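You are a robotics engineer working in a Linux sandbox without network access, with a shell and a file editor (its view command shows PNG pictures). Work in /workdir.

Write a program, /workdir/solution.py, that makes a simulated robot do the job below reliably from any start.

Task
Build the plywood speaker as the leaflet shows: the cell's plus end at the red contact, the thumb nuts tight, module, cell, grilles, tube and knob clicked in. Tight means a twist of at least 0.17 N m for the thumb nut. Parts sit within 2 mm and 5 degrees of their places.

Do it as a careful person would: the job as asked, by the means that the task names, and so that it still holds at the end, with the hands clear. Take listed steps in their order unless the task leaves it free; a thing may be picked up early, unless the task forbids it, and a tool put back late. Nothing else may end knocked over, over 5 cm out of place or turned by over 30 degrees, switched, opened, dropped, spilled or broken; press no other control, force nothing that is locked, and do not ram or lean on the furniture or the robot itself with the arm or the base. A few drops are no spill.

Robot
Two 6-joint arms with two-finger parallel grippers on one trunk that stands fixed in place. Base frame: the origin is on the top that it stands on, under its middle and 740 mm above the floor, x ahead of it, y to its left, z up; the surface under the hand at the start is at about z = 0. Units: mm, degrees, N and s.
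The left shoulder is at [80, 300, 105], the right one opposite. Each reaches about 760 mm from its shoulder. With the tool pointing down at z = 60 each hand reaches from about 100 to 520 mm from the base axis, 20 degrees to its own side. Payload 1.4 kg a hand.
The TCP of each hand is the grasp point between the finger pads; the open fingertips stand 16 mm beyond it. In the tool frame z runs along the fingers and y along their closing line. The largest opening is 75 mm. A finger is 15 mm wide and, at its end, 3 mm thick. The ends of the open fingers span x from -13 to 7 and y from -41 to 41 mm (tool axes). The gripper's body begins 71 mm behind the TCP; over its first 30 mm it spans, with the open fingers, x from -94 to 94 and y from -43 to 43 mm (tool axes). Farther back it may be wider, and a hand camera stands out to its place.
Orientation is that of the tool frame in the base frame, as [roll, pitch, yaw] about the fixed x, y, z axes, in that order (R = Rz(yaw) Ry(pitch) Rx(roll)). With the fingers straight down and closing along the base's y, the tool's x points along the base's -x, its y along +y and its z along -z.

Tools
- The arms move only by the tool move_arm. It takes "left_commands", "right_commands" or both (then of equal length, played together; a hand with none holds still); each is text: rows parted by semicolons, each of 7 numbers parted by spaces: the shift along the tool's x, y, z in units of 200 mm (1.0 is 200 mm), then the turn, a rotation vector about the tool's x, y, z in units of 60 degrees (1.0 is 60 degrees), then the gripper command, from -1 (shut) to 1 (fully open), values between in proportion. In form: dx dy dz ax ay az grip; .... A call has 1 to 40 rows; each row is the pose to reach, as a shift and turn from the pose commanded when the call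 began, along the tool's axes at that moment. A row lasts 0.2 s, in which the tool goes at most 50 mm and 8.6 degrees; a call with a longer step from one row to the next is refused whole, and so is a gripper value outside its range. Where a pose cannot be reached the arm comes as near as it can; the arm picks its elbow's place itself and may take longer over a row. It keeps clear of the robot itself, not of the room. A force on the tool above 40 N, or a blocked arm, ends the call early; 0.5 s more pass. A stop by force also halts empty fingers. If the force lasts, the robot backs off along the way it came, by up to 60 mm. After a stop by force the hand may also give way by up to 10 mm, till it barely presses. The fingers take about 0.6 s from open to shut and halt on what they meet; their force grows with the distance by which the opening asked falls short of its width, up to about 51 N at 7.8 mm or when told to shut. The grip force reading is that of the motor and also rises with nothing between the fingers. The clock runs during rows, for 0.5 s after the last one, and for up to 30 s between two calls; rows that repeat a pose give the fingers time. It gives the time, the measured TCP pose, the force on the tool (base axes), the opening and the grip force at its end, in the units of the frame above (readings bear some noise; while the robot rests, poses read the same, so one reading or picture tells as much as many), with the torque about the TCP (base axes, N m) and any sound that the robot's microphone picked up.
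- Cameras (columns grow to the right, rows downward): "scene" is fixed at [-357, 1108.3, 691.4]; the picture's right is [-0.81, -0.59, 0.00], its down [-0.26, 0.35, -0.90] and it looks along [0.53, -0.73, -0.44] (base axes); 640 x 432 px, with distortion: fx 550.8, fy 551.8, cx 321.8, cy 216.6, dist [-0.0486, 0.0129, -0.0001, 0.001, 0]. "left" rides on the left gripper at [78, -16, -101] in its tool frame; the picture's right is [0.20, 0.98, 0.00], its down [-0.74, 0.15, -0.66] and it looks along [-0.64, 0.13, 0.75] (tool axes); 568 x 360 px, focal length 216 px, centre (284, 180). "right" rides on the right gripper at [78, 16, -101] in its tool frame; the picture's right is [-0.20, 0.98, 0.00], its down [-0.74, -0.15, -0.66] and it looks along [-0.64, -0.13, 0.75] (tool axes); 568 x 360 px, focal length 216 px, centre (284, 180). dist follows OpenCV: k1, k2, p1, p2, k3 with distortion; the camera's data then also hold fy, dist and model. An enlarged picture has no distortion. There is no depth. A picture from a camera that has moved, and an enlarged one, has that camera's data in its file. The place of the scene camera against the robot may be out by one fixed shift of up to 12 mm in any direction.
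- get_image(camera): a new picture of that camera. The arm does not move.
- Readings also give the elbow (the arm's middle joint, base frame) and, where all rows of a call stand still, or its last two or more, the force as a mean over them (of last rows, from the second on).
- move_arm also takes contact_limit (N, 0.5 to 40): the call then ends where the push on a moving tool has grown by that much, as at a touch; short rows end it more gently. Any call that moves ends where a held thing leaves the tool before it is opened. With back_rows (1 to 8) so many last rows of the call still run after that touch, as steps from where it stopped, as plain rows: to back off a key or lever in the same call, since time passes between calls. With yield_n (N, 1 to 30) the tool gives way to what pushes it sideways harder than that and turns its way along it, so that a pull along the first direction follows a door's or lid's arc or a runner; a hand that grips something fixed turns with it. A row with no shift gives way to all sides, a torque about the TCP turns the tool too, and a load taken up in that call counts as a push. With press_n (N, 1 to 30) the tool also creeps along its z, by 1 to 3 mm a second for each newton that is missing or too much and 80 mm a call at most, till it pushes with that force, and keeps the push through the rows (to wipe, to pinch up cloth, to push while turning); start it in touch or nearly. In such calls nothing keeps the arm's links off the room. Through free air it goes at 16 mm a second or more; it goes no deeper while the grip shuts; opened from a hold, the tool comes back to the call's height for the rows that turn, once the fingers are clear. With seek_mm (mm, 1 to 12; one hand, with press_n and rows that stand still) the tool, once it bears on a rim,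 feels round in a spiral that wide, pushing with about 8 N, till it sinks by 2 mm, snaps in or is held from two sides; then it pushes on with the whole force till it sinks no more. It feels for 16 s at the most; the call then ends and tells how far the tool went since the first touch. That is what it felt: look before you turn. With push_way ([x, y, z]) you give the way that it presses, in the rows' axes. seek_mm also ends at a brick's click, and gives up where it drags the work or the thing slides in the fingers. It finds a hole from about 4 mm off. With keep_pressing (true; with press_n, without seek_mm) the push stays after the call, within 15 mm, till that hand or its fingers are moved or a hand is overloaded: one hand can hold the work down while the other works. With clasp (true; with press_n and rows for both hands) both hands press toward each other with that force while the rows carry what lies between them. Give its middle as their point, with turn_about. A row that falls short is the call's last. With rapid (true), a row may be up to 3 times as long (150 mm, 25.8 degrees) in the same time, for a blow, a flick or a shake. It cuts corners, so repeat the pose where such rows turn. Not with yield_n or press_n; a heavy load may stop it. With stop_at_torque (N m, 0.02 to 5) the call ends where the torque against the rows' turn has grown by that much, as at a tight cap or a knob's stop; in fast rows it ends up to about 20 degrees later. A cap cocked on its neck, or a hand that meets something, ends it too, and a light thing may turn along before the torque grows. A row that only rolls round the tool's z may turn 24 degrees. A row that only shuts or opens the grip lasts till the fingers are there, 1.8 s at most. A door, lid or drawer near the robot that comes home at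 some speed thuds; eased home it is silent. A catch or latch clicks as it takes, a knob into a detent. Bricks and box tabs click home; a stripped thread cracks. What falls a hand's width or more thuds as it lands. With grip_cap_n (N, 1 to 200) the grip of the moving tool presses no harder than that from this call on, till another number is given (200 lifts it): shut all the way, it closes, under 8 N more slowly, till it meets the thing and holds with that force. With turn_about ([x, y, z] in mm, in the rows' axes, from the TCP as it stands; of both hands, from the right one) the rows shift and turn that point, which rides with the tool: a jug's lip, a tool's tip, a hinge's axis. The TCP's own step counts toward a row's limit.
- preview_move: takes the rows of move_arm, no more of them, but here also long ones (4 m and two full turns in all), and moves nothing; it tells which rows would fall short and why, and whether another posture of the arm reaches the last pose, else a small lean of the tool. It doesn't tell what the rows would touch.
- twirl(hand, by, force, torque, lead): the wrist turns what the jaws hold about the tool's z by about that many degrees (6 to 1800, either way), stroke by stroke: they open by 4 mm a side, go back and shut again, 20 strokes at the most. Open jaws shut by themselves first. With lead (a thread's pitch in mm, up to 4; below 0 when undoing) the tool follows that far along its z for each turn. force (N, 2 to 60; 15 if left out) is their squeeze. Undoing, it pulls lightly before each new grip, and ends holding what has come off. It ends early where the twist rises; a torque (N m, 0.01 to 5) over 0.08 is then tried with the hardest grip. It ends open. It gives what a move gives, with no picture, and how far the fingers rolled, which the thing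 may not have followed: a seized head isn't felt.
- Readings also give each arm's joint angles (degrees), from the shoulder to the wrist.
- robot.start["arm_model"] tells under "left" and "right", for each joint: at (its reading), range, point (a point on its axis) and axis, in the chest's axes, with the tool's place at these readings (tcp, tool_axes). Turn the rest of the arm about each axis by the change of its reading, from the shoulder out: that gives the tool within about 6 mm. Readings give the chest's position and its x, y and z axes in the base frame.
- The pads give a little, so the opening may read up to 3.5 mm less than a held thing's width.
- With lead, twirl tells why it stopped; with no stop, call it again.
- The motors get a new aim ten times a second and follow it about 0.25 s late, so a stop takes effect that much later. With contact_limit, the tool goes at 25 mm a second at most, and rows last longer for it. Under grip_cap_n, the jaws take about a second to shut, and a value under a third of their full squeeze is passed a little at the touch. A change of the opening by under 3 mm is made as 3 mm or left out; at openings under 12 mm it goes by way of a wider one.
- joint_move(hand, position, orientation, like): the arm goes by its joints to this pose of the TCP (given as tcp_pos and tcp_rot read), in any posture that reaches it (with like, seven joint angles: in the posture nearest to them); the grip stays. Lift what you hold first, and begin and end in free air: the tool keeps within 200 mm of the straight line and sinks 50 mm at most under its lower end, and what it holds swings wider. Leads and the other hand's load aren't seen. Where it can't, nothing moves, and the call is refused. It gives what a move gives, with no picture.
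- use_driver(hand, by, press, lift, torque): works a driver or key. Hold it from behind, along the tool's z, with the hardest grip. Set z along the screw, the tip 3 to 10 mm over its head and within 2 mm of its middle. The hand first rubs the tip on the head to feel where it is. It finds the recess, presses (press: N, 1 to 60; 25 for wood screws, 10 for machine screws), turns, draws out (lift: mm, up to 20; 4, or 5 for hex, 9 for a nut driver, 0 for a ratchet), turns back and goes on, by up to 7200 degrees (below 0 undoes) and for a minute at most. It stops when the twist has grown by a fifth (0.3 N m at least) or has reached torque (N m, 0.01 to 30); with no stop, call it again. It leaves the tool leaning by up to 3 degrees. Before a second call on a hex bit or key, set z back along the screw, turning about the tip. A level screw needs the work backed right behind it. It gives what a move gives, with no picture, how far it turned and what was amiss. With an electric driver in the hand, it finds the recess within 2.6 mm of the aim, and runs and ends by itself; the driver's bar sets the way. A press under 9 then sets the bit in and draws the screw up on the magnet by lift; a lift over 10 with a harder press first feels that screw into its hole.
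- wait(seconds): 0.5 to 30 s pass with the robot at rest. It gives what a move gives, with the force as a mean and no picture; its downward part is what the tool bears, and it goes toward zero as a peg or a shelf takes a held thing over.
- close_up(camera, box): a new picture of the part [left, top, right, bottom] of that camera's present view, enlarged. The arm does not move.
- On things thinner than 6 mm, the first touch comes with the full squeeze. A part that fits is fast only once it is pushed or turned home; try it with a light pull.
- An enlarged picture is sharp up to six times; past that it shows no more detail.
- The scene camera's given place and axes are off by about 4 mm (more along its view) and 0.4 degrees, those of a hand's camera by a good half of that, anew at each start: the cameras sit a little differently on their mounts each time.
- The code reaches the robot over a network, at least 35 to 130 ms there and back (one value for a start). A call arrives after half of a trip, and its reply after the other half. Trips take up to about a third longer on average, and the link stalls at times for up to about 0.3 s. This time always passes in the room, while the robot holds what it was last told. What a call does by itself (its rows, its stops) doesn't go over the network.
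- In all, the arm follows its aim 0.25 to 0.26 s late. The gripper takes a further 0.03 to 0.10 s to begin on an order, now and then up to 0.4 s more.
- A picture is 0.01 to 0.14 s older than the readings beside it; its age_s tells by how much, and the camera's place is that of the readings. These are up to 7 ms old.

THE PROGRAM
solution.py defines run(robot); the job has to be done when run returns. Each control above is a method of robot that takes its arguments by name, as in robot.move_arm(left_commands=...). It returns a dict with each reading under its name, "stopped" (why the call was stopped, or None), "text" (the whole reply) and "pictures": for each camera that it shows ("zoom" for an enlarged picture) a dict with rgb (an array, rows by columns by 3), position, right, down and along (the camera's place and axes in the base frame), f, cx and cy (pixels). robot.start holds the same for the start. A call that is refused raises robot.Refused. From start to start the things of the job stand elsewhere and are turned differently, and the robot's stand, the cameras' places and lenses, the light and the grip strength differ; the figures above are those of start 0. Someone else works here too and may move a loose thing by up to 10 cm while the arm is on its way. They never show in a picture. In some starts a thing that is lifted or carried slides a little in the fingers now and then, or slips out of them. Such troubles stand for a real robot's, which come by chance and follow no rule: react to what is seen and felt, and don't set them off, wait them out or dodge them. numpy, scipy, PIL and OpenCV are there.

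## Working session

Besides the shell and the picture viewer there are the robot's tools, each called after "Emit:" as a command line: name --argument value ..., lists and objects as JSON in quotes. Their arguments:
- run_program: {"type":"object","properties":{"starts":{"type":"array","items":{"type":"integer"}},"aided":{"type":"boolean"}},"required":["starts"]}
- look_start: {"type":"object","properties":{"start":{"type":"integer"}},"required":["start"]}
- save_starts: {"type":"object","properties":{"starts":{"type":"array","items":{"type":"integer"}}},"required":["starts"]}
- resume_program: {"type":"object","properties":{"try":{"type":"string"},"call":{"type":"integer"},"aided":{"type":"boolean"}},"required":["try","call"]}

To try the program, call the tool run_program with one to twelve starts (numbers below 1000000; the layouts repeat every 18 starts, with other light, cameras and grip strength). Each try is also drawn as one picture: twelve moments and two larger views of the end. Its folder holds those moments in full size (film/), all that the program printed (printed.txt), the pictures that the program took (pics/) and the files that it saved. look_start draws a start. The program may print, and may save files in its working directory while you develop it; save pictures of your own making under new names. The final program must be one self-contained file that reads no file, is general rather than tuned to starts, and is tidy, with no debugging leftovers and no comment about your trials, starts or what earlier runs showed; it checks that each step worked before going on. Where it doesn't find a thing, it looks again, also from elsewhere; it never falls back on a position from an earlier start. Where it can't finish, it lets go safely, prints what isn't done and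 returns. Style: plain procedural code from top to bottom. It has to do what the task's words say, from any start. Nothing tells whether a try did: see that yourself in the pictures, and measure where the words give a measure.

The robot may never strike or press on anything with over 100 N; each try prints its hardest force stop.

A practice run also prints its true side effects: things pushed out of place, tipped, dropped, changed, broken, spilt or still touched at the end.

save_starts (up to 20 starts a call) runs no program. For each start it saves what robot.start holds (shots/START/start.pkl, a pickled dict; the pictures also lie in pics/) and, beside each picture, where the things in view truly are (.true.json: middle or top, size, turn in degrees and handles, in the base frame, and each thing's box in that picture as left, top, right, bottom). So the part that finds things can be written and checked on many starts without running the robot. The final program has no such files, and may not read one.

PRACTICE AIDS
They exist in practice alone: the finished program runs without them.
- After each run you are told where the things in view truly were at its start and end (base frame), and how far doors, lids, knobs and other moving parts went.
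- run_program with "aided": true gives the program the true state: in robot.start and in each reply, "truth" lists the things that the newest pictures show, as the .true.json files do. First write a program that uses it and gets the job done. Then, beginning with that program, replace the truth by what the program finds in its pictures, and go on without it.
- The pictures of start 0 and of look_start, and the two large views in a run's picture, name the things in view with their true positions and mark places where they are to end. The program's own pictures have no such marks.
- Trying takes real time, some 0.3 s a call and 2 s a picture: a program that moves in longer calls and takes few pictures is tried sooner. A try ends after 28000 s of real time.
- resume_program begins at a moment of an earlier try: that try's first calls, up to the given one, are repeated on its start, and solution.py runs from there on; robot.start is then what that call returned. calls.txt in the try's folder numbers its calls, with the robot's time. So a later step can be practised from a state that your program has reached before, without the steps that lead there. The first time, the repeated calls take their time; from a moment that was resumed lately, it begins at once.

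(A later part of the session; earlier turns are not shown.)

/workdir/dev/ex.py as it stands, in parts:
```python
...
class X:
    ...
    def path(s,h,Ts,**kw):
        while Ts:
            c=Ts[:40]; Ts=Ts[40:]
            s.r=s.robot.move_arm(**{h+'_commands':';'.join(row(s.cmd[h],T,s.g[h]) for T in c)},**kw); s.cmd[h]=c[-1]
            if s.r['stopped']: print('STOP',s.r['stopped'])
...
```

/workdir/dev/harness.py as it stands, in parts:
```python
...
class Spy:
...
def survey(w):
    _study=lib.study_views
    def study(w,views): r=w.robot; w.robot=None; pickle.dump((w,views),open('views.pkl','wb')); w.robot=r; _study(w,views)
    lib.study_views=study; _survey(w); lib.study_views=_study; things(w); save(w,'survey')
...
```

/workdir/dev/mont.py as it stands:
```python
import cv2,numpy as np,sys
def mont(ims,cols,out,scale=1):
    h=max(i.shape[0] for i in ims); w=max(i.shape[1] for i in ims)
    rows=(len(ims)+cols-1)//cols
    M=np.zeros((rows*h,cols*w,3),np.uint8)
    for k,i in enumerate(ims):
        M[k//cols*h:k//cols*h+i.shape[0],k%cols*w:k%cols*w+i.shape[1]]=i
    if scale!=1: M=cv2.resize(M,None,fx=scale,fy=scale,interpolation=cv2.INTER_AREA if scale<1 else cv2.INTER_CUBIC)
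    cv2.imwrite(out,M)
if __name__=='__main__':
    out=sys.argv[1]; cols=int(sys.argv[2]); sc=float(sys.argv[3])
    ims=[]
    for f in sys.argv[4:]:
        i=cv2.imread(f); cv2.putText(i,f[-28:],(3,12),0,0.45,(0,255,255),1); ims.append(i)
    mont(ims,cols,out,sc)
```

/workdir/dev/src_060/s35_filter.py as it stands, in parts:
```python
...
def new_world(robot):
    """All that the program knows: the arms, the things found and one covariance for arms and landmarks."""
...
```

View /workdir/v/pol60.png

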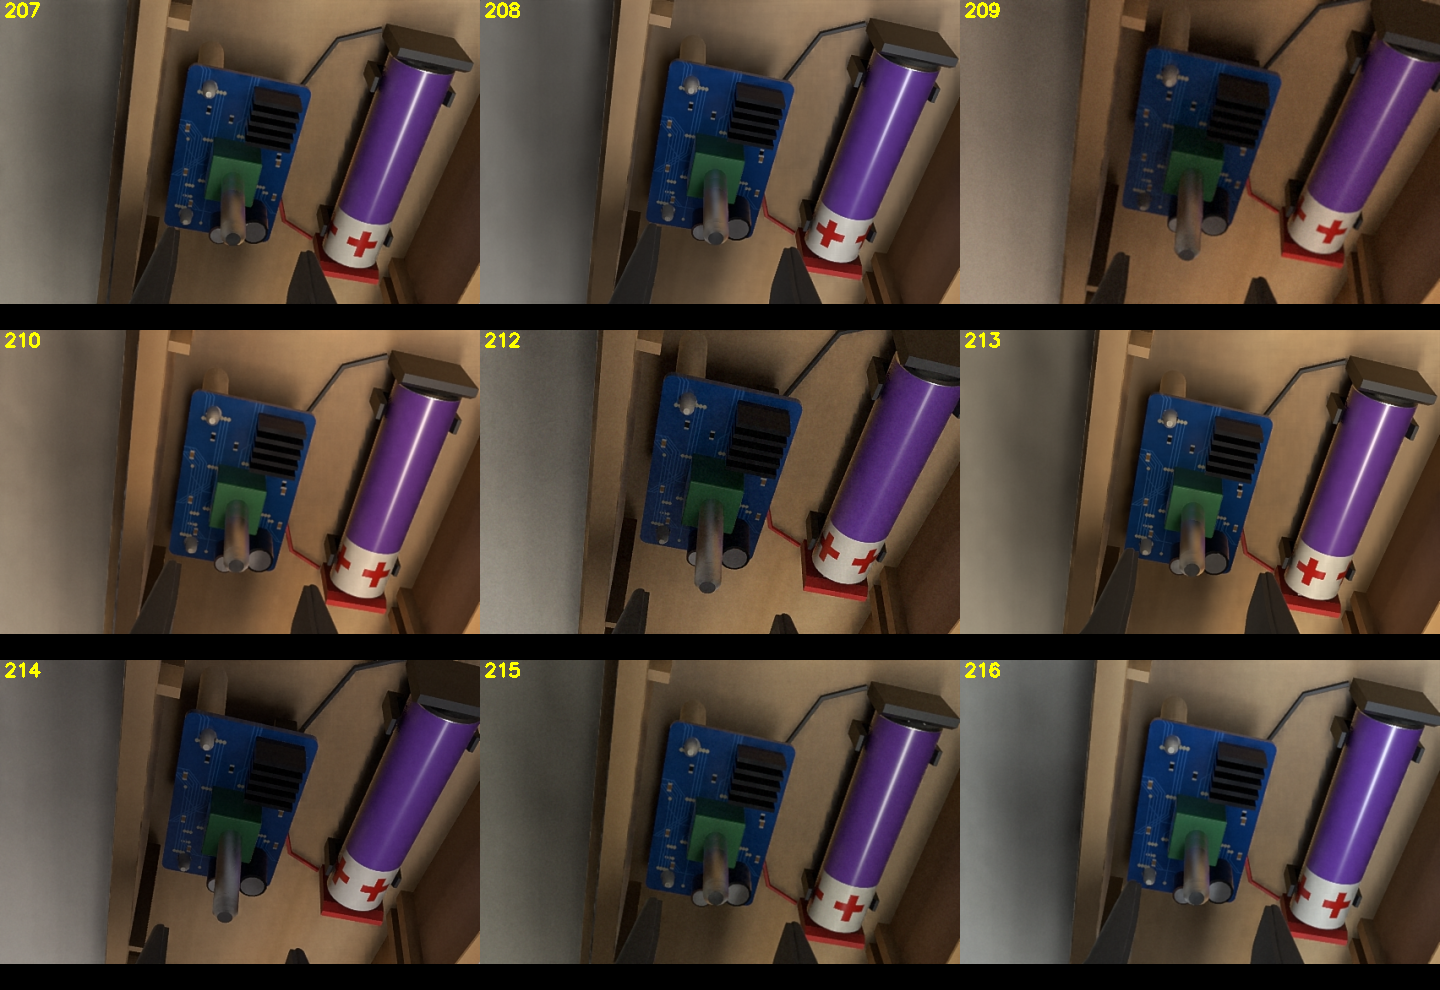

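```bash
cd /workdir; cat src/s78_search.py; grep -n "^def look" -A45 src/s75_handle.py; grep -n "^def place_cabinet" -A40 src/s75_handle.py;  cat src/s45_colours.py; cat dev/t_sv.py; cat dev/lib.py | head -60; cat runs/060_start211/pics/004_left.json
```

```text
# ---------------------------------------------------------------- looking for what is missing

def view_towards(w, point, tried):
    """A view of a point from the handiest posture that is unlike those tried, or None."""
    ways, solids = [], obstacles(w)
    for hand, arm in w.arms.items():
        ahead = shift(*-apply(arm.mount, [0, -95, 225]))
        poses = np.array([tool(point, yaw, tilt) @ ahead for yaw in range(0, 360, 20) for tilt in (-12, 0, 15, 30, 45)])
        ways.append((*best_pose(arm, solids, poses, 75, 0, [q for other, q in tried if other == hand]), hand))
    _, T, hand = min(ways, key=lambda way: way[0])
    if T is None:
        return None
    if w.arms[hand].held is None:
        w.arms[hand].grip = 1.0
    reach(w, hand, joints_for(w.arms[hand], T))
    tried.append((hand, w.arms[hand].q))
    look(w, hand)
    return take_view(w, hand)


def search_spots(w, near):
    """Points to look at: round the given one first, then all over the table."""
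    board = w.marks["board"].pose
    wide = sorted(apply(board, [(x, y, 0) for x in (-150, 0, 150) for y in (-400, -200, 0, 200, 400)]),
                  key=lambda spot: norm(spot[:2] - near[:2]))
    return [np.r_[near[:2] + offset, 11] for offset in ((0, 0), (70, 0), (-70, 0), (0, 80), (0, -80))] + wide


def may_lie_there(w, thing):
    """Whether a sighting stands clear of the table, the arms' feet and all else that is known to be there."""
    middle, lowest = middle_of(w, thing), corners_of(thing, pose_of(w, thing))[:, 2].min()
    on_foot = (np.abs(np.abs(middle[:2]) - shoulder("left")[:2]) < [37, 95]).all()
    return lowest > -5 and not on_foot and clearances(obstacles(w), shift(*middle)[None], np.zeros((1, 3)))[0] > 0


def find_small(w, kind, near):
    """Look for a thing of this kind till one is found that is not yet known."""
    tried = []
    for spot in search_spots(w, near):
        view = view_towards(w, spot, tried)
        sightings = find_in(w, view.pics[1:], kind, rests_of(kind)) if view else []
        sightings = [thing for thing in sightings if thing.merit > -0.2 and not overlaps(w, thing) and may_lie_there(w, thing)][:4]
        if view and w.task and w.task.kind == kind and len(tried) < 3:
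            sightings.append(new_thing(kind, "cabinet", shift(z=w.task.proud) @ w.task.seat))
        for thing in sightings:
            thing.home = near
            thing.merit = sight(w, view.hand, thing, 3)
            thing.merit *= sum(norm(middle_of(w, thing) - place) < 10 for place in w.mirages) < 3
        best = max(sightings, key=lambda thing: thing.merit, default=None)
        if best and best.merit > (0.66 if kind == "partition" else 0.5):
            w.things.append(best)
            return best
    w.mirages.clear()
    raise Trouble(f"a {kind} is not to be found")


def find_large(w, name):
    """Look for the cabinet or the panel after it has been moved."""
    thing, tried, views = w.marks[name], [], []
    for spot in search_spots(w, thing.pose[:3, 3])[:8]:
        loosen(w, name, [3, 3, 1, 0.5, 0.5, 2])
        views += filter(None, [view_towards(w, spot, tried)])
        if views and name in look(w, views[-1].hand):
            return
        if len(views) > 1:
            T = scan_large(w, [view.pics[0] for view in views], thing.kind)
            thing.pose = T if T[:3, 0] @ thing.pose[:3, 0] > 0 else T @ TURN_ROUND
            loosen(w, name, [12, 12, 8, 3, 3, 5], forget=True)
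            if name in look(w, views[-1].hand):
                replay(w, views)
                if turned_round(w, [pic for view in views for pic in view.pics[1:]], name) > 20:
                    turn_round(w, name)
                return
    raise Trouble(f"the {name} is not to be found")


def find_again(w, thing):
    """Find a thing that has been moved, has fallen or was never where it seemed to be."""
    for name, mark in w.marks.items():
        if mark is thing:
            find_large(w, name)
            return
    w.things = [other for other in w.things if other is not thing]
    place = middle_of(w, thing)
    w.mirages.append(place)
    found = find_small(w, thing.kind, place if thing.home is None else thing.home)
    if norm(middle_of(w, found) - place) < 10:
        found.shunned = thing.shunned
16:def look(w, hand):
17-    """Learn from a wide picture where the hand is against the landmarks. Returns those that it confirms."""
18-    pic = take_picture(w, hand)
19-    return [name for name in standing_marks(w) if track(w, pic, name)]
20-
21-
22-def rests_at(w, kind, place):
23-    """The tilts at which such a thing can rest at this place, each with the height that it has then."""
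24-    rests = [(tilt, height + ground_height(w, place[None, :2], tilt)[0]) for tilt, height in rests_of(kind)]
25-    return [rest for rest in rests if np.isfinite(rest[1])]
26-
27-
28-def at_ease(w, thing, T):
29-    """Pose T with the tilt of the nearest way in which such a thing rests, and its height if it is near that."""
30-    slope = angle_between(T[:3, 2], [0, 0, 1])
31-    tilt, height = min(rests_at(w, thing.kind, T[:3, 3]), key=lambda rest: abs(rest[0] - slope) + 0.3 * abs(T[2, 3] - rest[1]))
32-    middle = bounds(SHAPES[thing.kind])[0]
33-    R = turn_onto(T[:3, 2], (rz(heading(T[:3, 2])) @ ry(tilt))[:, 2]) @ T[:3, :3]
34-    T = pose(R, apply(T, middle) - R @ middle)
35-    drop = T[2, 3] - height
36-    return shift(z=-drop) @ T if drop < 4.5 else T
37-
38-
39-def in_line(w, thing, T):
40-    """Pose T moved into line with the thing's seat, at the height that it has."""
41-    seat = w.marks["cabinet"].pose @ thing.seat
42-    seat = seat @ pose(rz(heading((inv(seat) @ T)[:3, 0]))) if thing.kind in ROUND else seat
43-    return shift(z=T[2, 3] - seat[2, 3]) @ seat
44-
45-
46-def wrong_way_up(w, pic, thing, T):
47-    """Whether a nut's or knob's bore, or in doubt what was known before, speaks against its way up at pose T."""
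48-    if thing.kind not in BORES or abs(T[2, 2]) < 0.95:
49-        return False
50-    over, flattest, *rings = BORES[thing.kind]
51-    if angle_between(pic["camera"][:3, 3] - T[:3, 3], [0, 0, 1]) > flattest:
52-        return False
53-    upright, shades = inv(pic["camera"]) @ (T if T[2, 2] > 0 else T @ over), pic["rgb"].mean(2)
54-    light, bore = (np.median(look_up(pic, shades, apply(upright, [rz(a) @ [radius, 0, z] for a in range(0, 360, 10)])))
55-                   for z, radius in rings)
56-    upturned = 0 <= bore < light * (1.33 if pose_of(w, thing)[2, 2] < -0.9 else 0.75)
57-    return upturned == (T[2, 2] > 0)
58-
59-
60-def best_rest(w, pic, thing, T):
61-    """Of all the ways in which a round thing may rest where it is seen, the one that the picture bears out best."""
307:def place_cabinet(w):
308-    cabinet = w.marks["cabinet"]
309-    if held_thing(w):
310-        put_aside(w, held_thing(w))
311-    make_room(w)
312-    for _ in range(4):
313-        goal = cabinet_place(w)
314-        off = to_vector(inv(goal) @ cabinet.pose)
315-        if abs(off[0]) < 20 and -6 < off[1] < 12 and norm(off[3:5]) < 1.5 and abs(off[5]) < 4:
316-            return
317-        plan = plan_move(w, cabinet, [goal], 15)
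318-        if take(w, cabinet, plan):
319-            set_down(w, cabinet, plan.stops or [goal])
# ---------------------------------------------------------------- the parts' colours and ways of lying

def paint(kind, colour, points, normals=(0, 0, 1)):
    points = np.array(points, float)
    SHAPES[kind]["patches"].append((colour, points, np.broadcast_to(normals, points.shape)))


def paint_ring(kind, colour, z, radius, count, slope=90):
    """A ring of colour whose faces look up by slope."""
    ways = np.array([rz(a)[:, 0] for a in np.arange(count) * 360 / count])
    normals = ways * math.cos(math.radians(slope)) + [0, 0, math.sin(math.radians(slope))]
    paint(kind, colour, ways * radius + [0, 0, z], normals)


def frame_points(half_x, half_y, z, step):
    along_x = [(x, side * half_y, z) for x in np.linspace(-half_x, half_x, int(2 * half_x / step) + 1) for side in (-1, 1)]
    return along_x + [(side * half_x, y, z) for y in np.linspace(-half_y, half_y, int(2 * half_y / step) + 1) for side in (-1, 1)]


def paint_parts():
    paint("board", "mat", frame_points(146, 346, 0, 30))
    paint("board", "not mat", frame_points(174, 374, -11, 30))
    paint("cabinet", "wood", frame_points(131, 48, 0, 16) + [(x, y, -20) for x in (-100, -70, 70, 100) for y in (-20, 20)])
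    for z, facing in ((0, -1), (-60, 1)):
        beside = np.array(frame_points(147, 64, z, 24))
        paint("cabinet", "not wood", beside, np.trunc(beside / [147, 64, 99]) * facing + [0, 0, 0.25])
    paint("speaker", "teal", frame_points(112, 46, 5, 16))
    paint("panel", "teal", frame_points(130, 47, 0, 18) + [(x, y, 0) for x in (-50, -25, 25, 50) for y in (-25, 0, 25)])
    paint("panel", "not teal", frame_points(145, 62, 0, 28) + [(x, y, 0) for x in (-90, -78, 78, 90) for y in (-6, 6)])
    for side in (-1, 1):
        paint("partition", "wood", [(2 * side, y, z) for y in (-41, -20, 0, 20, 41) for z in (-5, -19, -33)], (side, 0, 0))
    paint("partition", "wood", [(0, y, 0) for y in (-42, -20, 0, 20, 42)])
    paint("module", "green", [(4.6 * a, 4.6 * b, 12) for a, b in CORNERS] * 3)
    paint("module", "blue", [(-21, -4, 0), (-13, -13, 0), (-12, -2, 0), (0, -13, 0), (12, -13, 0), (12, -6, 0),
                             (22, -14, 0), (-22, -14, 0), (22, 13, 0), (0, 14, 0), (-6, 13, 0), (6, 13, 0)])
    paint("module", "dark", [(-16.2 + 3 * a, 9.3 + 3 * b, 8) for a, b in CORNERS])
    for z in (-29, -19, -9, 1, 10):
        paint_ring("cell", "purple", z, 8, 8, 0)
    for z in (18, 23, 28):
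        paint_ring("cell", "not purple", z, 8, 8, 0)
    paint_ring("nut", "gold", 0, 7.5, 10)
    paint_ring("nut", "gold", -5, 10, 10, 0)
    paint_ring("nut", "gold", -10, 8.5, 10, -90)
    paint_ring("driver", "dark", 0, 23.5, 12)
    paint_ring("driver", "gold", -2, 12.5, 12)
    paint_ring("driver", "dark", -3, 25.5, 12, 0)
    paint_ring("driver", "dark", -12, 19, 12, -20)
    paint_ring("driver", "dark", -6, 23.5, 12, -90)
    paint_ring("driver", "dark", -18, 17, 12, -20)
    paint_ring("driver", "not dark", -34, 8, 5, -90)
    paint_ring("grille", "dark", 0, 27.5, 16)
    paint_ring("grille", "not dark", -10, 38, 16)
    paint_ring("grille", "dark", 0, 2, 3)
    paint_ring("grille", "dark", -5, 29, 16, 0)
    paint_ring("grille", "dark", -10, 28, 16, -90)
    paint_ring("tube", "red", 0, 12.5, 12)
    paint_ring("tube", "red", -3.5, 14.5, 10, 0)
    paint_ring("tube", "red", -16, 11, 10, 0)
    paint_ring("knob", "steel", 0, 6.5, 8)
    paint_ring("knob", "steel", 0, 2, 3)


paint_parts()

# For each kind: how many there are, the turn about its z after which it looks the same (0: any), and the
# ways in which it rests, as a tilt about its y axis and the height of its origin over the ground. A thing
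# that leans on the board's edge has the table as its ground.
LEANING = 19
KINDS = {
    "board": (1, 360, [(0, 11)]),
    "panel": (1, 360, [(0, 15)]),
    "cabinet": (1, 360, [(0, 60)]),
    "module": (1, 360, [(0, 10)]),
    "cell": (1, 0, [(90, 10)]),
    "tube": (1, 0, [(0, 30)]),
    "nut": (4, 0, [(0, 15)]),
    "partition": (2, 180, [(0, 45.7)]),
    "driver": (2, 0, [(0, 34), (69, 26)]),
    "grille": (2, 0, [(0, 10), (LEANING, 18.5)]),
    "knob": (1, 0, [(0, 16.5)]),
}
FALLEN = {"module": [(0, 2), (16, 4.7)], "tube": [(81, 16), (180, 0)], "nut": [(49, 14.4), (90, 10.8), (180, 0)],
          "panel": [(0, 5)], "partition": [(90, 2), (76, 13)], "driver": [(180, 0)], "grille": [(180, 0)],
          "knob": [(90, 11), (180, 0)]}
ROUND = [kind for kind in KINDS if KINDS[kind][1] == 0]
# For things whose outline is alike either way up: the turn that shows them so, and as height and radius in the
# upright pose a ring that is light and a ring that lies in the dark bore when they are in truth upside down.
BORES = {"nut": (pose(rx(180), (0, 0, -9.3)), 55, (0, 1.5), (5.7, 1.5)),
         "knob": (pose(rx(180), (0, 0, -16.5)), 90, (0, 7), (0, 1.5))}


def rests_of(kind):
    return KINDS[kind][2] + FALLEN.get(kind, [])


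def mat_rests(kind):
    """The ways in which a thing can be set down on the mat, without its holder."""
    return FALLEN[kind] if kind in ("module", "panel") else [rest for rest in rests_of(kind) if rest[0] != LEANING]


def tipped(kind, yaw, tilt):
    """The turn of a thing that rests at this tilt; the module tips over its long edge."""
    return rz(yaw) @ ry(tilt) @ rz(90 * (kind == "module"))


def white_balance(pic):
    """Channel gains that put neutral half way between the bluish mat and the beige table."""
    logs = np.log(cv2.GaussianBlur(pic["rgb"].astype(np.float32), (0, 0), 2)[:200].reshape(-1, 3) + 4)
    tints = logs - logs.mean(1, keepdims=True)
    plain = (np.abs(tints).max(1) < 0.2) & (logs.mean(1) > np.percentile(logs.mean(1), 45))
    tints = tints[plain][np.argsort(tints[plain, 2] - tints[plain, 0])]
    share = len(tints) // 5
    return np.exp(-(np.median(tints[:share], axis=0) + np.median(tints[-share:], axis=0)) / 2)


def colour_map(pic, colour):
    """How well each pixel matches the colour, from 0 to 1."""
    if colour.startswith("not "):
        return 1 - colour_map(pic, colour[4:])
    if "colours" not in pic:
        raw = cv2.GaussianBlur(pic["rgb"].astype(np.float32), (0, 0), 1.2)
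        rgb = raw * pic["balance"].astype(np.float32) + 3
        hue, strength, value = cv2.split(cv2.cvtColor(rgb, cv2.COLOR_RGB2HSV))
        light = rgb.mean(2)
        level = np.percentile(light, 80)
        plain = (strength < 0.3) & (light > 0.5 * level)
        coolness = np.log(rgb[..., 2] / rgb[..., 0])

        def around(values, angle):
            size = (int(angle * pic["f"]),) * 2
            return cv2.blur(values * plain, size) / (cv2.blur(plain.astype(np.float32), size) + 1e-3)

        def ramp(x, start, end):
            return np.clip((x - start) / (end - start), 0, 1)

        def hues(low, high, least):
            return ramp(np.abs(wrap(hue - (low + high) / 2)), (high - low) / 2 + 8, (high - low) / 2) * ramp(strength, least - 0.1, least)

        bright = ramp(light / (around(light, 0.214) + 1.0), 1.08, 1.2)
        warm = ramp(around(coolness, 0.4) - coolness, 0.045, 0.08) * ramp(light / level, 0.35, 0.5)
        glare = np.maximum(bright, ramp(raw.max(2), 235, 250))
        maps = {
            "teal": hues(162, 195, 0.35), "wood": hues(20, 42, 0.33), "red": hues(-12, 10, 0.5),
            "purple": hues(255, 295, 0.3), "green": hues(100, 165, 0.25),
            "gold": np.maximum(hues(35, 62, 0.58), glare * np.maximum(hues(44, 66, 0.22), 0.7 * ramp(raw.max(2), 235, 250))),
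            "blue": np.maximum(0.5 * (hues(205, 245, 0.35) + hues(205, 245, 0.16)), 0.8 * glare),
            "dark": ramp(value / level, 0.6, 0.45) * ramp(strength, 0.5, 0.4),
            "steel": np.maximum(bright, warm) * ramp(strength, 0.3, 0.2), "plain": plain,
            "mat": ramp(coolness, -0.03, 0.03) * ramp(strength, 0.35, 0.25),
        }
        pic["colours"] = {name: (match * np.float32(255)).astype(np.uint8) for name, match in maps.items()}
    return pic["colours"][colour] / np.float32(255)
# full offline survey on runs/017 views
from lib import *
from truth import truth
import sys
for a in sys.argv[1:]:
    k=int(a); w,views=pickle.load(open(sorted(glob.glob(f'/workdir/runs/*_start{k}/views.pkl'))[-1],'rb')); TR=truth(k%18); t0=time.time()
    study_views(w,views); w.surveyed=True; t1=time.time()
    B=[t for t in TR if t['kind']=='board'][0]; org=np.r_[B['centre'][:2],11]; s=''
    for n in('cabinet','panel'):
        t=[t for t in TR if t['kind']==n][0]; T=inv(w.marks['board'].pose)@w.marks[n].pose
        s+=' %s %.0f/%.0f'%(n[:3],norm((T[:3,3]+org-t['centre'])[:2]),wrap(heading(T[:3,0])-t['yaw']))
    pics=[p for v in views for p in v.pics[1:]]; ALL=[]
    for kinds in (SMALL_KINDS[:5],SMALL_KINDS[5:]):
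        S=[th for kind in kinds for th in find_in(w,pics,kind,KINDS[kind][2])]; adopt(w,S); ALL+=S
    for kind in SMALL_KINDS:
        out=[]; rej=0; tr=[t for t in TR if t['kind']==kind]
        for th in [t for t in ALL if t.kind==kind]:
            c=apply(th.pose,bounds(SHAPES[kind])[0]); ok=any(th is t for t in w.things)
            d=min([norm(c+org-t['centre']) for t in tr],default=-1)
            if ok or (not rej and not overlaps(w,th) and th.merit>-.3): out.append('%s%.0f:%.1f'%('('*(not ok),d,th.merit)); rej+=not ok
        s+=' %s%s %s%s|'%(kind[:3],'?'*(KINDS[kind][0]-len(tr)),' '.join(out),' MISS'*(KINDS[kind][0]-sum(t.kind==kind for t in w.things)))
    print(k,'%.0f+%.0fs'%(t1-t0,time.time()-t1),s,flush=True)
    for v in views:
      for p in v.pics:
        for x in('tones','distances','colours'): p.pop(x,0)
    pickle.dump((w,views),open(f'/tmp/ws{k}.pkl','wb'))
# loads all src/s*.py into this namespace + dev helpers
import glob,pickle,json,time
for _f in sorted(glob.glob('/workdir/src/s*.py')): exec(compile(open(_f).read(),_f,'exec'))
np.set_printoptions(precision=2,suppress=True,linewidth=170)
cv2.setNumThreads(1)
def camT(p): return pose(Rotation.from_matrix(np.array([p['right'],p['down'],p['along']]).T).as_matrix(),p['position'])
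def draw(pic,items,sc=1,box=None,gamma=0.7):
    im=(255*(pic['rgb'][...,::-1]/255.)**gamma).astype(np.uint8); x0=y0=0
    if box: x0,y0,x1,y1=box; im=im[y0:y1,x0:x1]
    im=cv2.resize(im,None,fx=sc,fy=sc,interpolation=cv2.INTER_CUBIC if sc>=1 else cv2.INTER_AREA)
    for k,it in enumerate(items):
        pts,_=visible_edges(pic,it[0],it[1],it[2] if len(it)>2 else ())
        for u,v in (project(pic,apply(it[1],pts))-[x0,y0]+0.5)*sc-0.5:
            cv2.circle(im,(int(round(u*16)),int(round(v*16))),14,[(0,255,0),(255,0,255),(0,255,255),(0,0,255)][k%4],-1,cv2.LINE_AA,4)
    return im
def small(p,n=3):
    q={k:v for k,v in p.items() if k not in('tones','distances')}
    q.update(rgb=cv2.resize(p['rgb'],None,fx=1/n,fy=1/n,interpolation=cv2.INTER_AREA),f=p['f']/n,cx=p['cx']/n,cy=p['cy']/n); return q
from mont import mont
{"position": [137.1, 152.3, 266.4], "right": [0.1426, 0.9898, 0.0074], "down": [0.734, -0.1107, 0.6702], "along": [0.6641, -0.0901, -0.7422], "f": 216.0, "cx": 284.0, "cy": 180.0, "age_s": 0.022}
```

```bash
cd /workdir; cat dev/wrap.sh; sed -n 1,200p dev/harness.py; cd runs/060_start211/pics; python3 /workdir/dev/mont.py /workdir/v/a.png 4 0.62 $(ls *_left.png *_right.png | sort -n | sed -n 3,22p); ls *_left.png *_right.png | sort -n | sed -n 3,22p | tr '\n' ' '
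```

```text
#!/bin/bash
# usage: wrap.sh 'ARGS for go(robot, ...)' ['extra python before']
printf "import sys; sys.path.insert(0,'/workdir/dev')\nfrom harness import *\n%s\ndef run(robot): go(robot%s)\n" "$2" "$1" > /workdir/solution.py
# dev wrapper: logging, annotated pictures, checkpoints
import sys,os,traceback; sys.path.insert(0,'/workdir/dev')
os.environ['OMP_NUM_THREADS']='1'; os.environ['OPENBLAS_NUM_THREADS']='1'
import lib
from lib import *
LOG=open('log.txt','a',buffering=1); N=dict(call=0,pic=0,depth=0)
def log(*a): print('[%d]'%N['call']+' '*N['depth'],*a,file=LOG)
def f(v,n=1): return '('+' '.join(('%.'+str(n)+'f')%x for x in np.ravel(v))+')'
class Spy:
    def __init__(s,r): s.r=r; s.start=r.start; s.Refused=r.Refused
    def __getattr__(s,k):
        fn=getattr(s.r,k)
        def g(**kw):
            out=fn(**kw); N['call']+=1; t=out.get('text','')
            snd=[l for l in t.split('\n') if any(x in l.lower() for x in('click','thud','crack','sound','heard','short','could not','reach'))]
            if out.get('stopped') or snd or k in('twirl',): log('   !',k,out.get('stopped'),snd, t if k=='twirl' and N.get('verbose') else '')
            return out
        return g
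def spy(name,after):
    fn=getattr(lib,name)
    def g(*a,**kw):
        N['depth']+=1
        try: r=fn(*a,**kw)
        finally: N['depth']-=1
        after(r,*a,**kw); return r
    setattr(lib,name,g)
def keep(pic,items,tag):
    N['pic']+=1; os.makedirs('dbg',exist_ok=True); cv2.imwrite('dbg/%03d_%s.jpg'%(N['pic'],tag),draw(pic,items),[1,88]); return N['pic']
def fit_log(r,w,pic,thing,T,spread):
    if not w.surveyed or N.get('quiet'): return
    n=keep(pic,[(SHAPES[thing.kind],r['T'],blockers(w,pic,SHAPES[thing.kind],r['T'],thing))],thing.kind)
    if thing.kind in SMALL_KINDS:
        names={id(s):k for k,s in SHAPES.items()}; arm=w.arms[pic['hand']]
        pickle.dump(dict(pic={k:v for k,v in pic.items() if k not in('tones','distances','colours','rgb','fingers')},jpg=cv2.imencode('.jpg',pic['rgb'],[1,97])[1],gap=arm.gap,T=r['T'],guess=inv(pic['camera'])@T,spread=spread,kind=thing.kind,frame=thing.frame,seat=thing.seat,board=w.marks['board'].pose,cabinet=pose_of(w,w.marks['cabinet']),tool=true_tool(arm),blockers=[(names.get(id(b[0]),'fingers'),b[1],b[2]) for b in blockers(w,pic,SHAPES[thing.kind],r['T'],thing)]),open('dbg/%03d.pkl'%n,'wb'))
    if not N.get('nofit'): log('fit#%d'%n,thing.kind,'z%.1f'%(pic['f']/216),'e%.2f c%.2f n%d s%.1f'%(r['share'],r['colour'],r['count'],r['strain']),'d',f(r['pose'][:3,3]-T[:3,3]),f(T[:3,:3]@to_vector(inv(T)@r['pose'])[3:]))
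spy('fit_thing',fit_log)
_find=lib.find_in
def quiet_find(*a):
    N['quiet']=1; r=_find(*a); N['quiet']=0; return r
lib.find_in=quiet_find
_br=lib.best_rest
def quiet_rest(w,p,t,T):
    N['quiet']=1; r=_br(w,p,t,T); N['quiet']=0; log('best_rest tilt %.0f -> %.0f'%(angle_between(T[:3,2],[0,0,1]),angle_between(r[:3,2],[0,0,1]))); return r
lib.best_rest=quiet_rest
def tl(w,h): T=true_tool(w.arms[h]); return f(T[:3,3])
spy('settle',lambda r,w,h,T,tol,*a:log('settle',r,'tol',tol,f(true_tool(w.arms[h])[:3,3]-T[:3,3]),f(T[:3,:3]@to_vector(inv(T)@true_tool(w.arms[h]))[3:])))
spy('travel',lambda r,w,h,q:log('travel',h,tl(w,h),'q',f(w.arms[h].q,0),'miss',f(w.arms[h].q-q)) if w.surveyed else 0)
spy('open_to',lambda r,w,h,g,**k:log('open_to %.0f gap %.1f force %.0f'%(g,w.arms[h].gap,w.reading[h+'_finger_force'])))
spy('dip',lambda r,w,h,d:log('dip',d,tl(w,h),f(w.reading[h+'_ft_force'])))
spy('plan_move',lambda p,w,t,g,l:log('PLAN',t.kind,f(pose_of(w,t)[:3,3],0),p.hand,'cost %.1f'%p.cost,'lean %.0f'%angle_between(p.tool[:3,2],[0,0,-1]),'stop',None if p.stops is None else f(p.stops[0][:3,3],0),'t=%.0f'%w.reading['t']))
spy('measure_held',lambda r,w,h,pic=None:log('held',f(w.arms[h].held.pose[:3,3]),'z',f(w.arms[h].held.pose[:3,2],3),'gap %.1f'%w.arms[h].gap))
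def things(w):
    for t in w.things: T=pose_of(w,t); log(t.kind,f(T[:3,3]),'yaw %.1f tilt %.1f merit %.1f'%(heading(T[:3,0]),angle_between(T[:3,2],[0,0,1]),t.merit))
def save(w,tag):
    r=w.robot; w.robot=None; pickle.dump((w,dict(N,jobs=len(JOBS))),open(f'state_{tag}.pkl','wb')); w.robot=r; log('SAVED',tag,'call',N['call'],'t',w.reading['t'])
def load(robot,path):
    w,n=pickle.load(open(path,'rb')); w.robot=Spy(robot); w.__dict__.setdefault('hunches',[]); N['call']=n['call']; [a.__dict__.setdefault('bearing',False) for a in w.arms.values()]; [t.__dict__.setdefault(k,None) for t in w.things for k in ('seat','home')]; del JOBS[:len(JOBS)-n.get('jobs',15)]; return w

def rel(w,thing,seat):
    T=inv(w.marks['cabinet'].pose)@pose_of(w,thing); return f(T[:3,3]-seat[:3,3],2)+f(seat[:3,:3]@to_vector(inv(seat)@T)[3:])
def snap(w,hand,pts,tag,margin=14):
    p=zoom_on(w,hand,pts,margin); N['pic']+=1; cv2.imwrite('dbg/%03d_%s.jpg'%(N['pic'],tag),draw(p,[]),[1,90]); log('snap',N['pic'],tag)
for nm in ('sink','push','shake'):
    if hasattr(lib,nm): spy(nm,lambda r,w,h,*a,nm=nm:log(nm,f([x for x in a if np.ndim(x)==0]),tl(w,h),'F',f(w.reading[h+'_ft_force']),'clicks',w.clicks))
spy('watch',lambda r,w,t,seat,*a:log('watch',rel(w,t,seat)))
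spy('lower_in',lambda r,*a:log('lower_in',r))
spy('twist_on',lambda r,w,h:N.setdefault('tw',[]).append('%.2f/%.2f'%(r,w.reading[h+'_moment'][2])))
spy('tighten',lambda r,w,h,n:log('tighten %.2f'%r,' '.join(N.pop('tw',[])),'cab',f(w.marks['cabinet'].pose[:3,3]),'%.1f'%heading(w.marks['cabinet'].pose[:3,0])))
spy('regrip',lambda r,w,h,n,*a:log('regrip nut',f(n.pose[:3,3]),'q6 %.0f'%w.arms[h].q[5],'wall %.0f'%(time.time()-T0),'hold',f(w.reading[OTHER[h]+'_ft_force'],0),'t %.0f'%w.reading['t']))
_settle=lib.settle; _send=lib.send
def send(w,h,aims,**k):
    r=_send(w,h,aims,**k)
    if 'trace' in N: N['trace'].append(w.arms[h].q.copy())
    return r
lib.send=send
def settle(w,h,T,tol,*a):
    N['trace']=[w.arms[h].q.copy()]
    try: r=_settle(w,h,T,tol,*a)
    finally: tr=N.pop('trace')
    if not r and norm(true_tool(w.arms[h])[:3,3]-T[:3,3])>2.5: g=joints_for(w.arms[h],T); log('TRACE goal',f(g,0),' '.join(f(q-g) for q in tr[:8]))
    return r
lib.settle=settle
def truth(w,names=None):
    tr=w.robot.get_image(camera='scene').get('truth')
    if tr is None: return
    for t in (tr if isinstance(tr,list) else tr.get('things',[])):
        if names is None or any(n in str(t.get('name','')) for n in names): log('TRUTH',t['name'],t['centre'],t['yaw'],t['tilt'],t['foot_top_z'])

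JOBS=list_jobs()
def _print(*a):
    log('PRINT',*a); N.get('mute') or print('[%d]'%N['call'],str(' '.join(map(str,a)))[:90])
    if isinstance(a[-1],Exception) and not isinstance(a[-1],Trouble): log('PRINT CRASH',traceback.format_exc())
lib.print=_print
_install=lib.install
def install(w,task):
    if not hasattr(task,'began'): task.began=1; save(w,'%02d'%(15-len(JOBS))); log('=====',task.kind,'t=%.0f'%w.reading['t'],'wall %.0f'%(time.time()-T0))
    _install(w,task)
    if task.kind!='panel': log('FINAL',task.kind,rel(w,task.thing,task.seat@pose(rz(heading((inv(task.seat)@inv(w.marks['cabinet'].pose)@pose_of(w,task.thing))[:3,0])))))
lib.install=install; T0=time.time()
_survey=lib.survey
def survey(w):
    _study=lib.study_views
    def study(w,views): r=w.robot; w.robot=None; pickle.dump((w,views),open('views.pkl','wb')); w.robot=r; _study(w,views)
    lib.study_views=study; _survey(w); lib.study_views=_study; things(w); save(w,'survey')
lib.survey=survey
spy('find_small',lambda t,w,k,n:log('FOUND',k,f(pose_of(w,t)[:3,3]),'tilt %.0f merit %.2f'%(angle_between(pose_of(w,t)[:3,2],[0,0,1]),t.merit)))
spy('find_large',lambda t,w,k:log('FOUND',k,f(w.marks[k].pose[:3,3]),'%.1f'%heading(w.marks[k].pose[:3,0])))
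START=int(os.getcwd().split('start')[-1].split('_')[0]) if 'start' in os.getcwd() else -1
spy('held_fast',lambda r,w,h:log('held_fast',r,tl(w,h)))
spy('press_on',lambda r,w,t:log('PRESSED',t.kind,'clicked',clicked(w,t)))
def go(robot,state=None,nuts=True,nopush=()):
    if not nuts: lib.screw_down=lambda w,t:None
    if START in nopush:
        _ph=lib.push_home; lib.push_home=lambda w,h,t,*a:_ph(w,h,t,*a) if w.arms[h].held is None or a or not t.press else None
    w=load(robot,state) if state else new_world(Spy(robot))
    try: lib.build(w,JOBS)
    except Exception: log('PRINT CRASH',traceback.format_exc()); raise
    finally: log('END t=%.0f wall %.0f cpu %.0f'%(w.reading['t'],time.time()-T0,time.process_time())); save(w,'end')
004_left.png 009_left.png 014_left.png 018_left.png 023_left.png 027_left.png 035_right.png 040_right.png 045_right.png 049_right.png 054_right.png 058_right.png 065_right.png 066_right.png 069_right.png 072_right.png 075_right.png 080_right.png 081_right.png 084_right.png 
```

View /workdir/v/a.png

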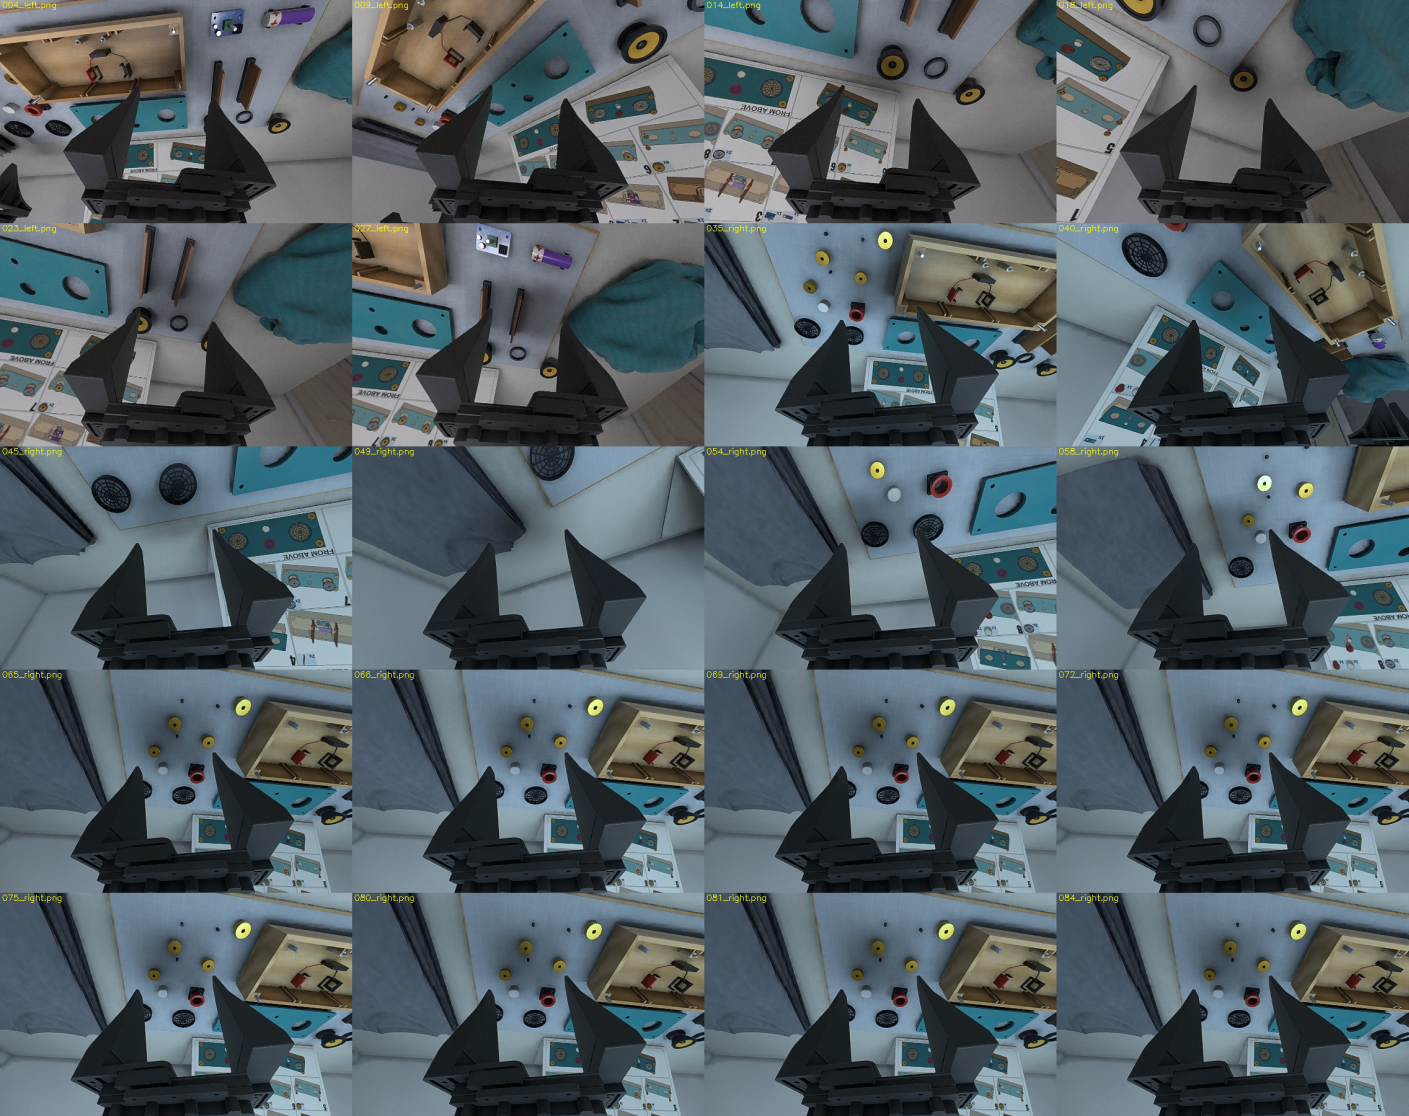

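```bash
cd /workdir; cat > solution.py <<'E'
import sys; sys.path.insert(0,'/workdir/dev')
from harness import *
def stop(w): raise SystemExit
def run(robot):
    w=new_world(Spy(robot)); lib.survey(w)
E
```

```text
(no output)
```

Emit:
run_program --starts '[211]' --aided true

```text
start 211: the program ran to its end; ended at 46 s after 54 calls; force stops 0; side effects: none; picture: runs/061_start211/film.png
truly, at the start (base frame, mm): speaker cabinet middle [210.0, 23.0, 49.0], turned -90.0 degrees; speaker front panel middle [360.0, 23.0, 24.0], turned -90.0 degrees; partition middle [290.0, 223.0, 34.0], turned -90.0 degrees; loudspeaker driver middle [398.0, 223.0, 28.0], turned -90.0 degrees; partition middle [290.0, 283.0, 34.0], turned -90.0 degrees; loudspeaker driver middle [427.0, 399.0, 17.0], turned -160.0 degrees; amplifier module middle [180.0, 228.0, 39.0], turned -90.0 degrees; rechargeable cell middle [180.0, 318.0, 22.0], turned -90.0 degrees; thumb nut middle [170.0, -143.0, 19.0], turned -120.0 degrees; thumb nut middle [230.0, -177.0, 19.0], turned -90.0 degrees; thumb nut middle [261.0, -271.0, 19.0], turned -33.0 degrees; grille middle [383.0, -195.0, 16.0], turned 90.0 degrees; grille middle [375.0, -304.0, 16.0], turned -162.0 degrees; bass tube middle [300.0, -182.0, 26.0], turned -90.0 degrees; round knob middle [300.0, -252.0, 19.0], turned -90.0 degrees; folded grey t-shirt middle [314.0, -541.0, 29.0], turned -89.0 degrees
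truly, at the end (base frame, mm): speaker cabinet middle [210.0, 23.0, 49.0], turned -90.0 degrees; speaker front panel middle [360.0, 23.0, 24.0], turned -90.0 degrees; partition middle [290.0, 223.0, 34.0], turned -90.0 degrees; loudspeaker driver middle [398.0, 223.0, 28.0], turned -90.0 degrees; partition middle [290.0, 283.0, 34.0], turned -90.0 degrees; loudspeaker driver middle [427.0, 399.0, 17.0], turned -160.0 degrees; amplifier module middle [180.0, 228.0, 39.0], turned -90.0 degrees; rechargeable cell middle [180.0, 318.0, 22.0], turned -90.0 degrees; thumb nut middle [170.0, -143.0, 19.0], turned -120.0 degrees; thumb nut middle [230.0, -177.0, 19.0], turned -90.0 degrees; thumb nut middle [207.0, -239.0, 19.0], turned -86.0 degrees; thumb nut middle [261.0, -271.0, 19.0], turned -33.0 degrees; grille middle [383.0, -195.0, 16.0], turned 90.0 degrees; grille middle [375.0, -304.0, 16.0], turned -162.0 degrees; bass tube middle [300.0, -182.0, 26.0], turned -90.0 degrees; round knob middle [300.0, -252.0, 19.0], turned -90.0 degrees
```

```bash
cd /workdir; cp dev/solution_060.py solution.py; cat runs/061_start211/log.txt; cat src/s35_filter.py; sed -n '/^def fit(/,/^def /p;/^def refine(/,/^def [a-z_]*(/p' src/s30_fit.py; ls runs/*/views.pkl | wc -l
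```

```text
[54] board (284.2 105.6 10.9) yaw -0.8 tilt 0.0 merit 0.0
[54] panel (351.0 16.9 30.1) yaw -90.3 tilt 0.2 merit 0.0
[54] cabinet (118.2 101.2 78.5) yaw 179.3 tilt 1.2 merit 0.0
[54] partition (286.1 280.5 56.6) yaw 88.5 tilt 0.0 merit 1.8
[54] nut (254.8 -275.8 15.0) yaw -0.0 tilt 0.0 merit 1.1
[54] cell (172.9 315.5 20.9) yaw 179.8 tilt 90.0 merit 0.7
[54] tube (292.5 -187.6 40.9) yaw -0.0 tilt 0.0 merit 0.7
[54] module (172.5 222.9 20.9) yaw -89.9 tilt 0.0 merit 0.4
[54] nut (199.5 -242.0 25.9) yaw 0.0 tilt 0.0 merit 0.4
[54] partition (258.0 24.0 56.6) yaw -179.3 tilt 0.0 merit 0.3
[54] nut (193.6 -255.1 27.3) yaw -0.0 tilt 0.0 merit 0.2
[54] grille (374.7 -199.3 20.9) yaw -0.0 tilt 0.0 merit 1.4
[54] driver (393.0 218.0 44.9) yaw 0.0 tilt 0.0 merit 1.4
[54] grille (368.4 -306.0 10.0) yaw 0.0 tilt 0.0 merit 1.4
[54] knob (292.0 -261.1 29.0) yaw 0.0 tilt 0.0 merit 1.0
[54] driver (419.3 392.1 44.9) yaw -0.0 tilt 0.0 merit 0.6
[54] SAVED survey call 54 t 45.5
# ---------------------------------------------------------------- learning the arms' errors from landmarks

SLOTS = {"left": slice(0, 41), "right": slice(41, 82), "board": slice(82, 88), "cabinet": slice(88, 94),
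         "panel": slice(94, 100)}
FIT_FLOOR = np.diag(np.square([0.15, 0.15, 0.15, 0.06, 0.06, 0.06]))


def new_world(robot):
    """All that the program knows: the arms, the things found and one covariance for arms and landmarks."""
    w = SimpleNamespace(robot=robot, reading=robot.start, arms={}, things=[], marks={}, cov=np.eye(100),
                        surveyed=False, clicks=0, mirages=[], hunches=[], task=None)
    for hand in SIDE:
        T = read_pose(robot.start, hand)
        q = inverse(hand, T)
        w.arms[hand] = SimpleNamespace(hand=hand, q=q, aim=q, sure=False, play=np.zeros(6), grip=1.0, gap=75.0,
                                       held=None, bearing=False, balance=None, errors=ERROR_MEAN.copy(), drag=DRAG.copy(),
                                       mount=inv(T) @ picture_pose(robot.start["pictures"][hand]))
        w.cov[SLOTS[hand], SLOTS[hand]] = np.diag(ERROR_SIGMA ** 2)
    return w


def call(w, control, **arguments):
    """Use one of the robot's controls, and count the clicks that are heard, less the parts that pop out."""
    try:
        reply = getattr(w.robot, control)(**arguments)
    except w.robot.Refused as refusal:
        for arm in w.arms.values():
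            arm.aim, arm.sure = arm.q, False
        raise Trouble(f"{control} was refused: {refusal}") from refusal
    heard = reply["text"].partition("heard:")[2].partition("\n")[0]
    w.clicks += heard.count("snap") + heard.count("click") - heard.count("pop")
    return reply


def take_reading(w, reading):
    """Note the joints; the part of an arm's error that no model explains changes as the arm moves."""
    w.reading = reading
    for hand, arm in w.arms.items():
        q = inverse(hand, read_pose(reading, hand))
        kept = math.exp(-np.maximum(np.abs(q - arm.q) - 0.1, 0).sum() / 25)
        arm.play = np.clip(arm.play + (q - arm.q) / BACKLASH, -1, 1)
        arm.q, arm.gap = q, reading[hand + "_finger_gap"]
        stray = np.arange(100)[SLOTS[hand]][STRAY]
        arm.errors[STRAY] *= kept
        w.cov[stray] *= kept
        w.cov[:, stray] *= kept
        w.cov[stray, stray] += (1 - kept ** 2) * ERROR_SIGMA[STRAY] ** 2
    return reading


def loosen(w, name, sigmas, forget=False):
    """A landmark may have moved by so much; with forget, nothing else is known of it."""
    if forget:
        w.cov[SLOTS[name]] = 0
        w.cov[:, SLOTS[name]] = 0
    w.cov[SLOTS[name], SLOTS[name]] += np.diag(np.square(sigmas))


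def expected(w, arm, name):
    """The pose in the camera's frame of a landmark or of the fingers, and its derivatives by the unknowns."""
    def seen(errors):
        if name == "fingers":
            return inv(camera_mount(arm, errors))
        return inv(true_camera(arm, errors)) @ w.marks[name].pose

    guess, H = seen(arm.errors), np.zeros((6, 100))
    back = inv(guess)
    moved = np.array([back @ seen(arm.errors + 0.01 * e) for e in np.eye(41)])
    H[:3, SLOTS[arm.hand]] = moved[:, :3, 3].T * 100
    H[3:, SLOTS[arm.hand]] = Rotation.from_matrix(moved[:, :3, :3]).as_rotvec(degrees=True).T * 100
    if name != "fingers":
        H[:, SLOTS[name]] = np.eye(6)
    return guess, H


def fit_noise(found):
    return inv(found["info"] / 4 + 1e-6 * np.eye(6)) + FIT_FLOOR


def learn(w, arm, name, found):
    """One iterated Kalman step with a landmark's fit."""
    errors = {hand: other.errors for hand, other in w.arms.items()}
    poses = {key: thing.pose for key, thing in w.marks.items()}
    step = np.zeros(100)
    for _ in range(2):
        guess, H = expected(w, arm, name)
        gain = w.cov @ H.T @ inv(H @ w.cov @ H.T + fit_noise(found))
        step = gain @ (to_vector(inv(guess) @ found["T"]) + H @ step)
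        for hand, other in w.arms.items():
            other.errors = errors[hand] + step[SLOTS[hand]]
        for key, thing in w.marks.items():
            thing.pose = poses[key] @ from_vector(step[SLOTS[key]])
    rest = np.eye(100) - gain @ H
    w.cov = rest @ w.cov @ rest.T + gain @ fit_noise(found) @ gain.T
def refine(pic, shape, T, guess, weight, blockers, widths=(2.5, 1.5, 1.0, 0.8)):
    """Pull pose T onto the picture's edges, held to the guess by the given information matrix."""
    result = {"T": T, "share": 0.0, "count": 0.0, "info": np.zeros((6, 6))}
    for n, width in enumerate(widths):
        if n % 2 == 0:
            points, tangents = visible_edges(pic, shape, T, blockers)
            if len(points) < 6:
                return result
        uv, normals, motion = linearise(pic, T, points, tangents)
        rows = np.einsum("ni,nij->nj", normals, motion)
        offsets, strength = edge_offsets(pic, uv, normals, int(3 * width + 2))
        off, step = to_vector(inv(guess) @ T), np.zeros(6)
        for _ in range(4):
            match = strength * np.exp(-0.5 * ((offsets - (rows @ step)[:, None]) / width) ** 2)
            match /= match.sum(1, keepdims=True) + 0.15
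            info = (rows.T * match.sum(1)) @ rows / width ** 2
            step = np.linalg.solve(info + weight, rows.T @ (match * offsets).sum(1) / width ** 2 - weight @ off)
        T = T @ from_vector(step)
    found = (strength * np.exp(-0.5 * ((offsets - (rows @ step)[:, None]) / 1.0) ** 2)).max(1)
    return {"T": T, "share": float(found.mean()), "count": float(found.sum()), "info": info}


def search(pic, shape, guess, spread, blockers, keep=4):
def fit(pic, shape, guess, spread, blockers=(), firmness=1):
    """Find the shape near the guess (camera frame); spread holds sigmas or a covariance in its own frame."""
    spread = np.diag(np.square(spread)).astype(float) if np.ndim(spread) == 1 else spread
    weight = inv(spread)
    results = [refine(pic, shape, T, guess, firmness * weight, blockers)
               for T in [guess] + search(pic, shape, guess, spread, blockers)]

    def merit(result):
        off = to_vector(inv(guess) @ result["T"])
        return result["share"] * result["count"] ** 0.3 * (1 - 0.004 * off @ weight @ off)

    return max(results, key=merit)
83
```

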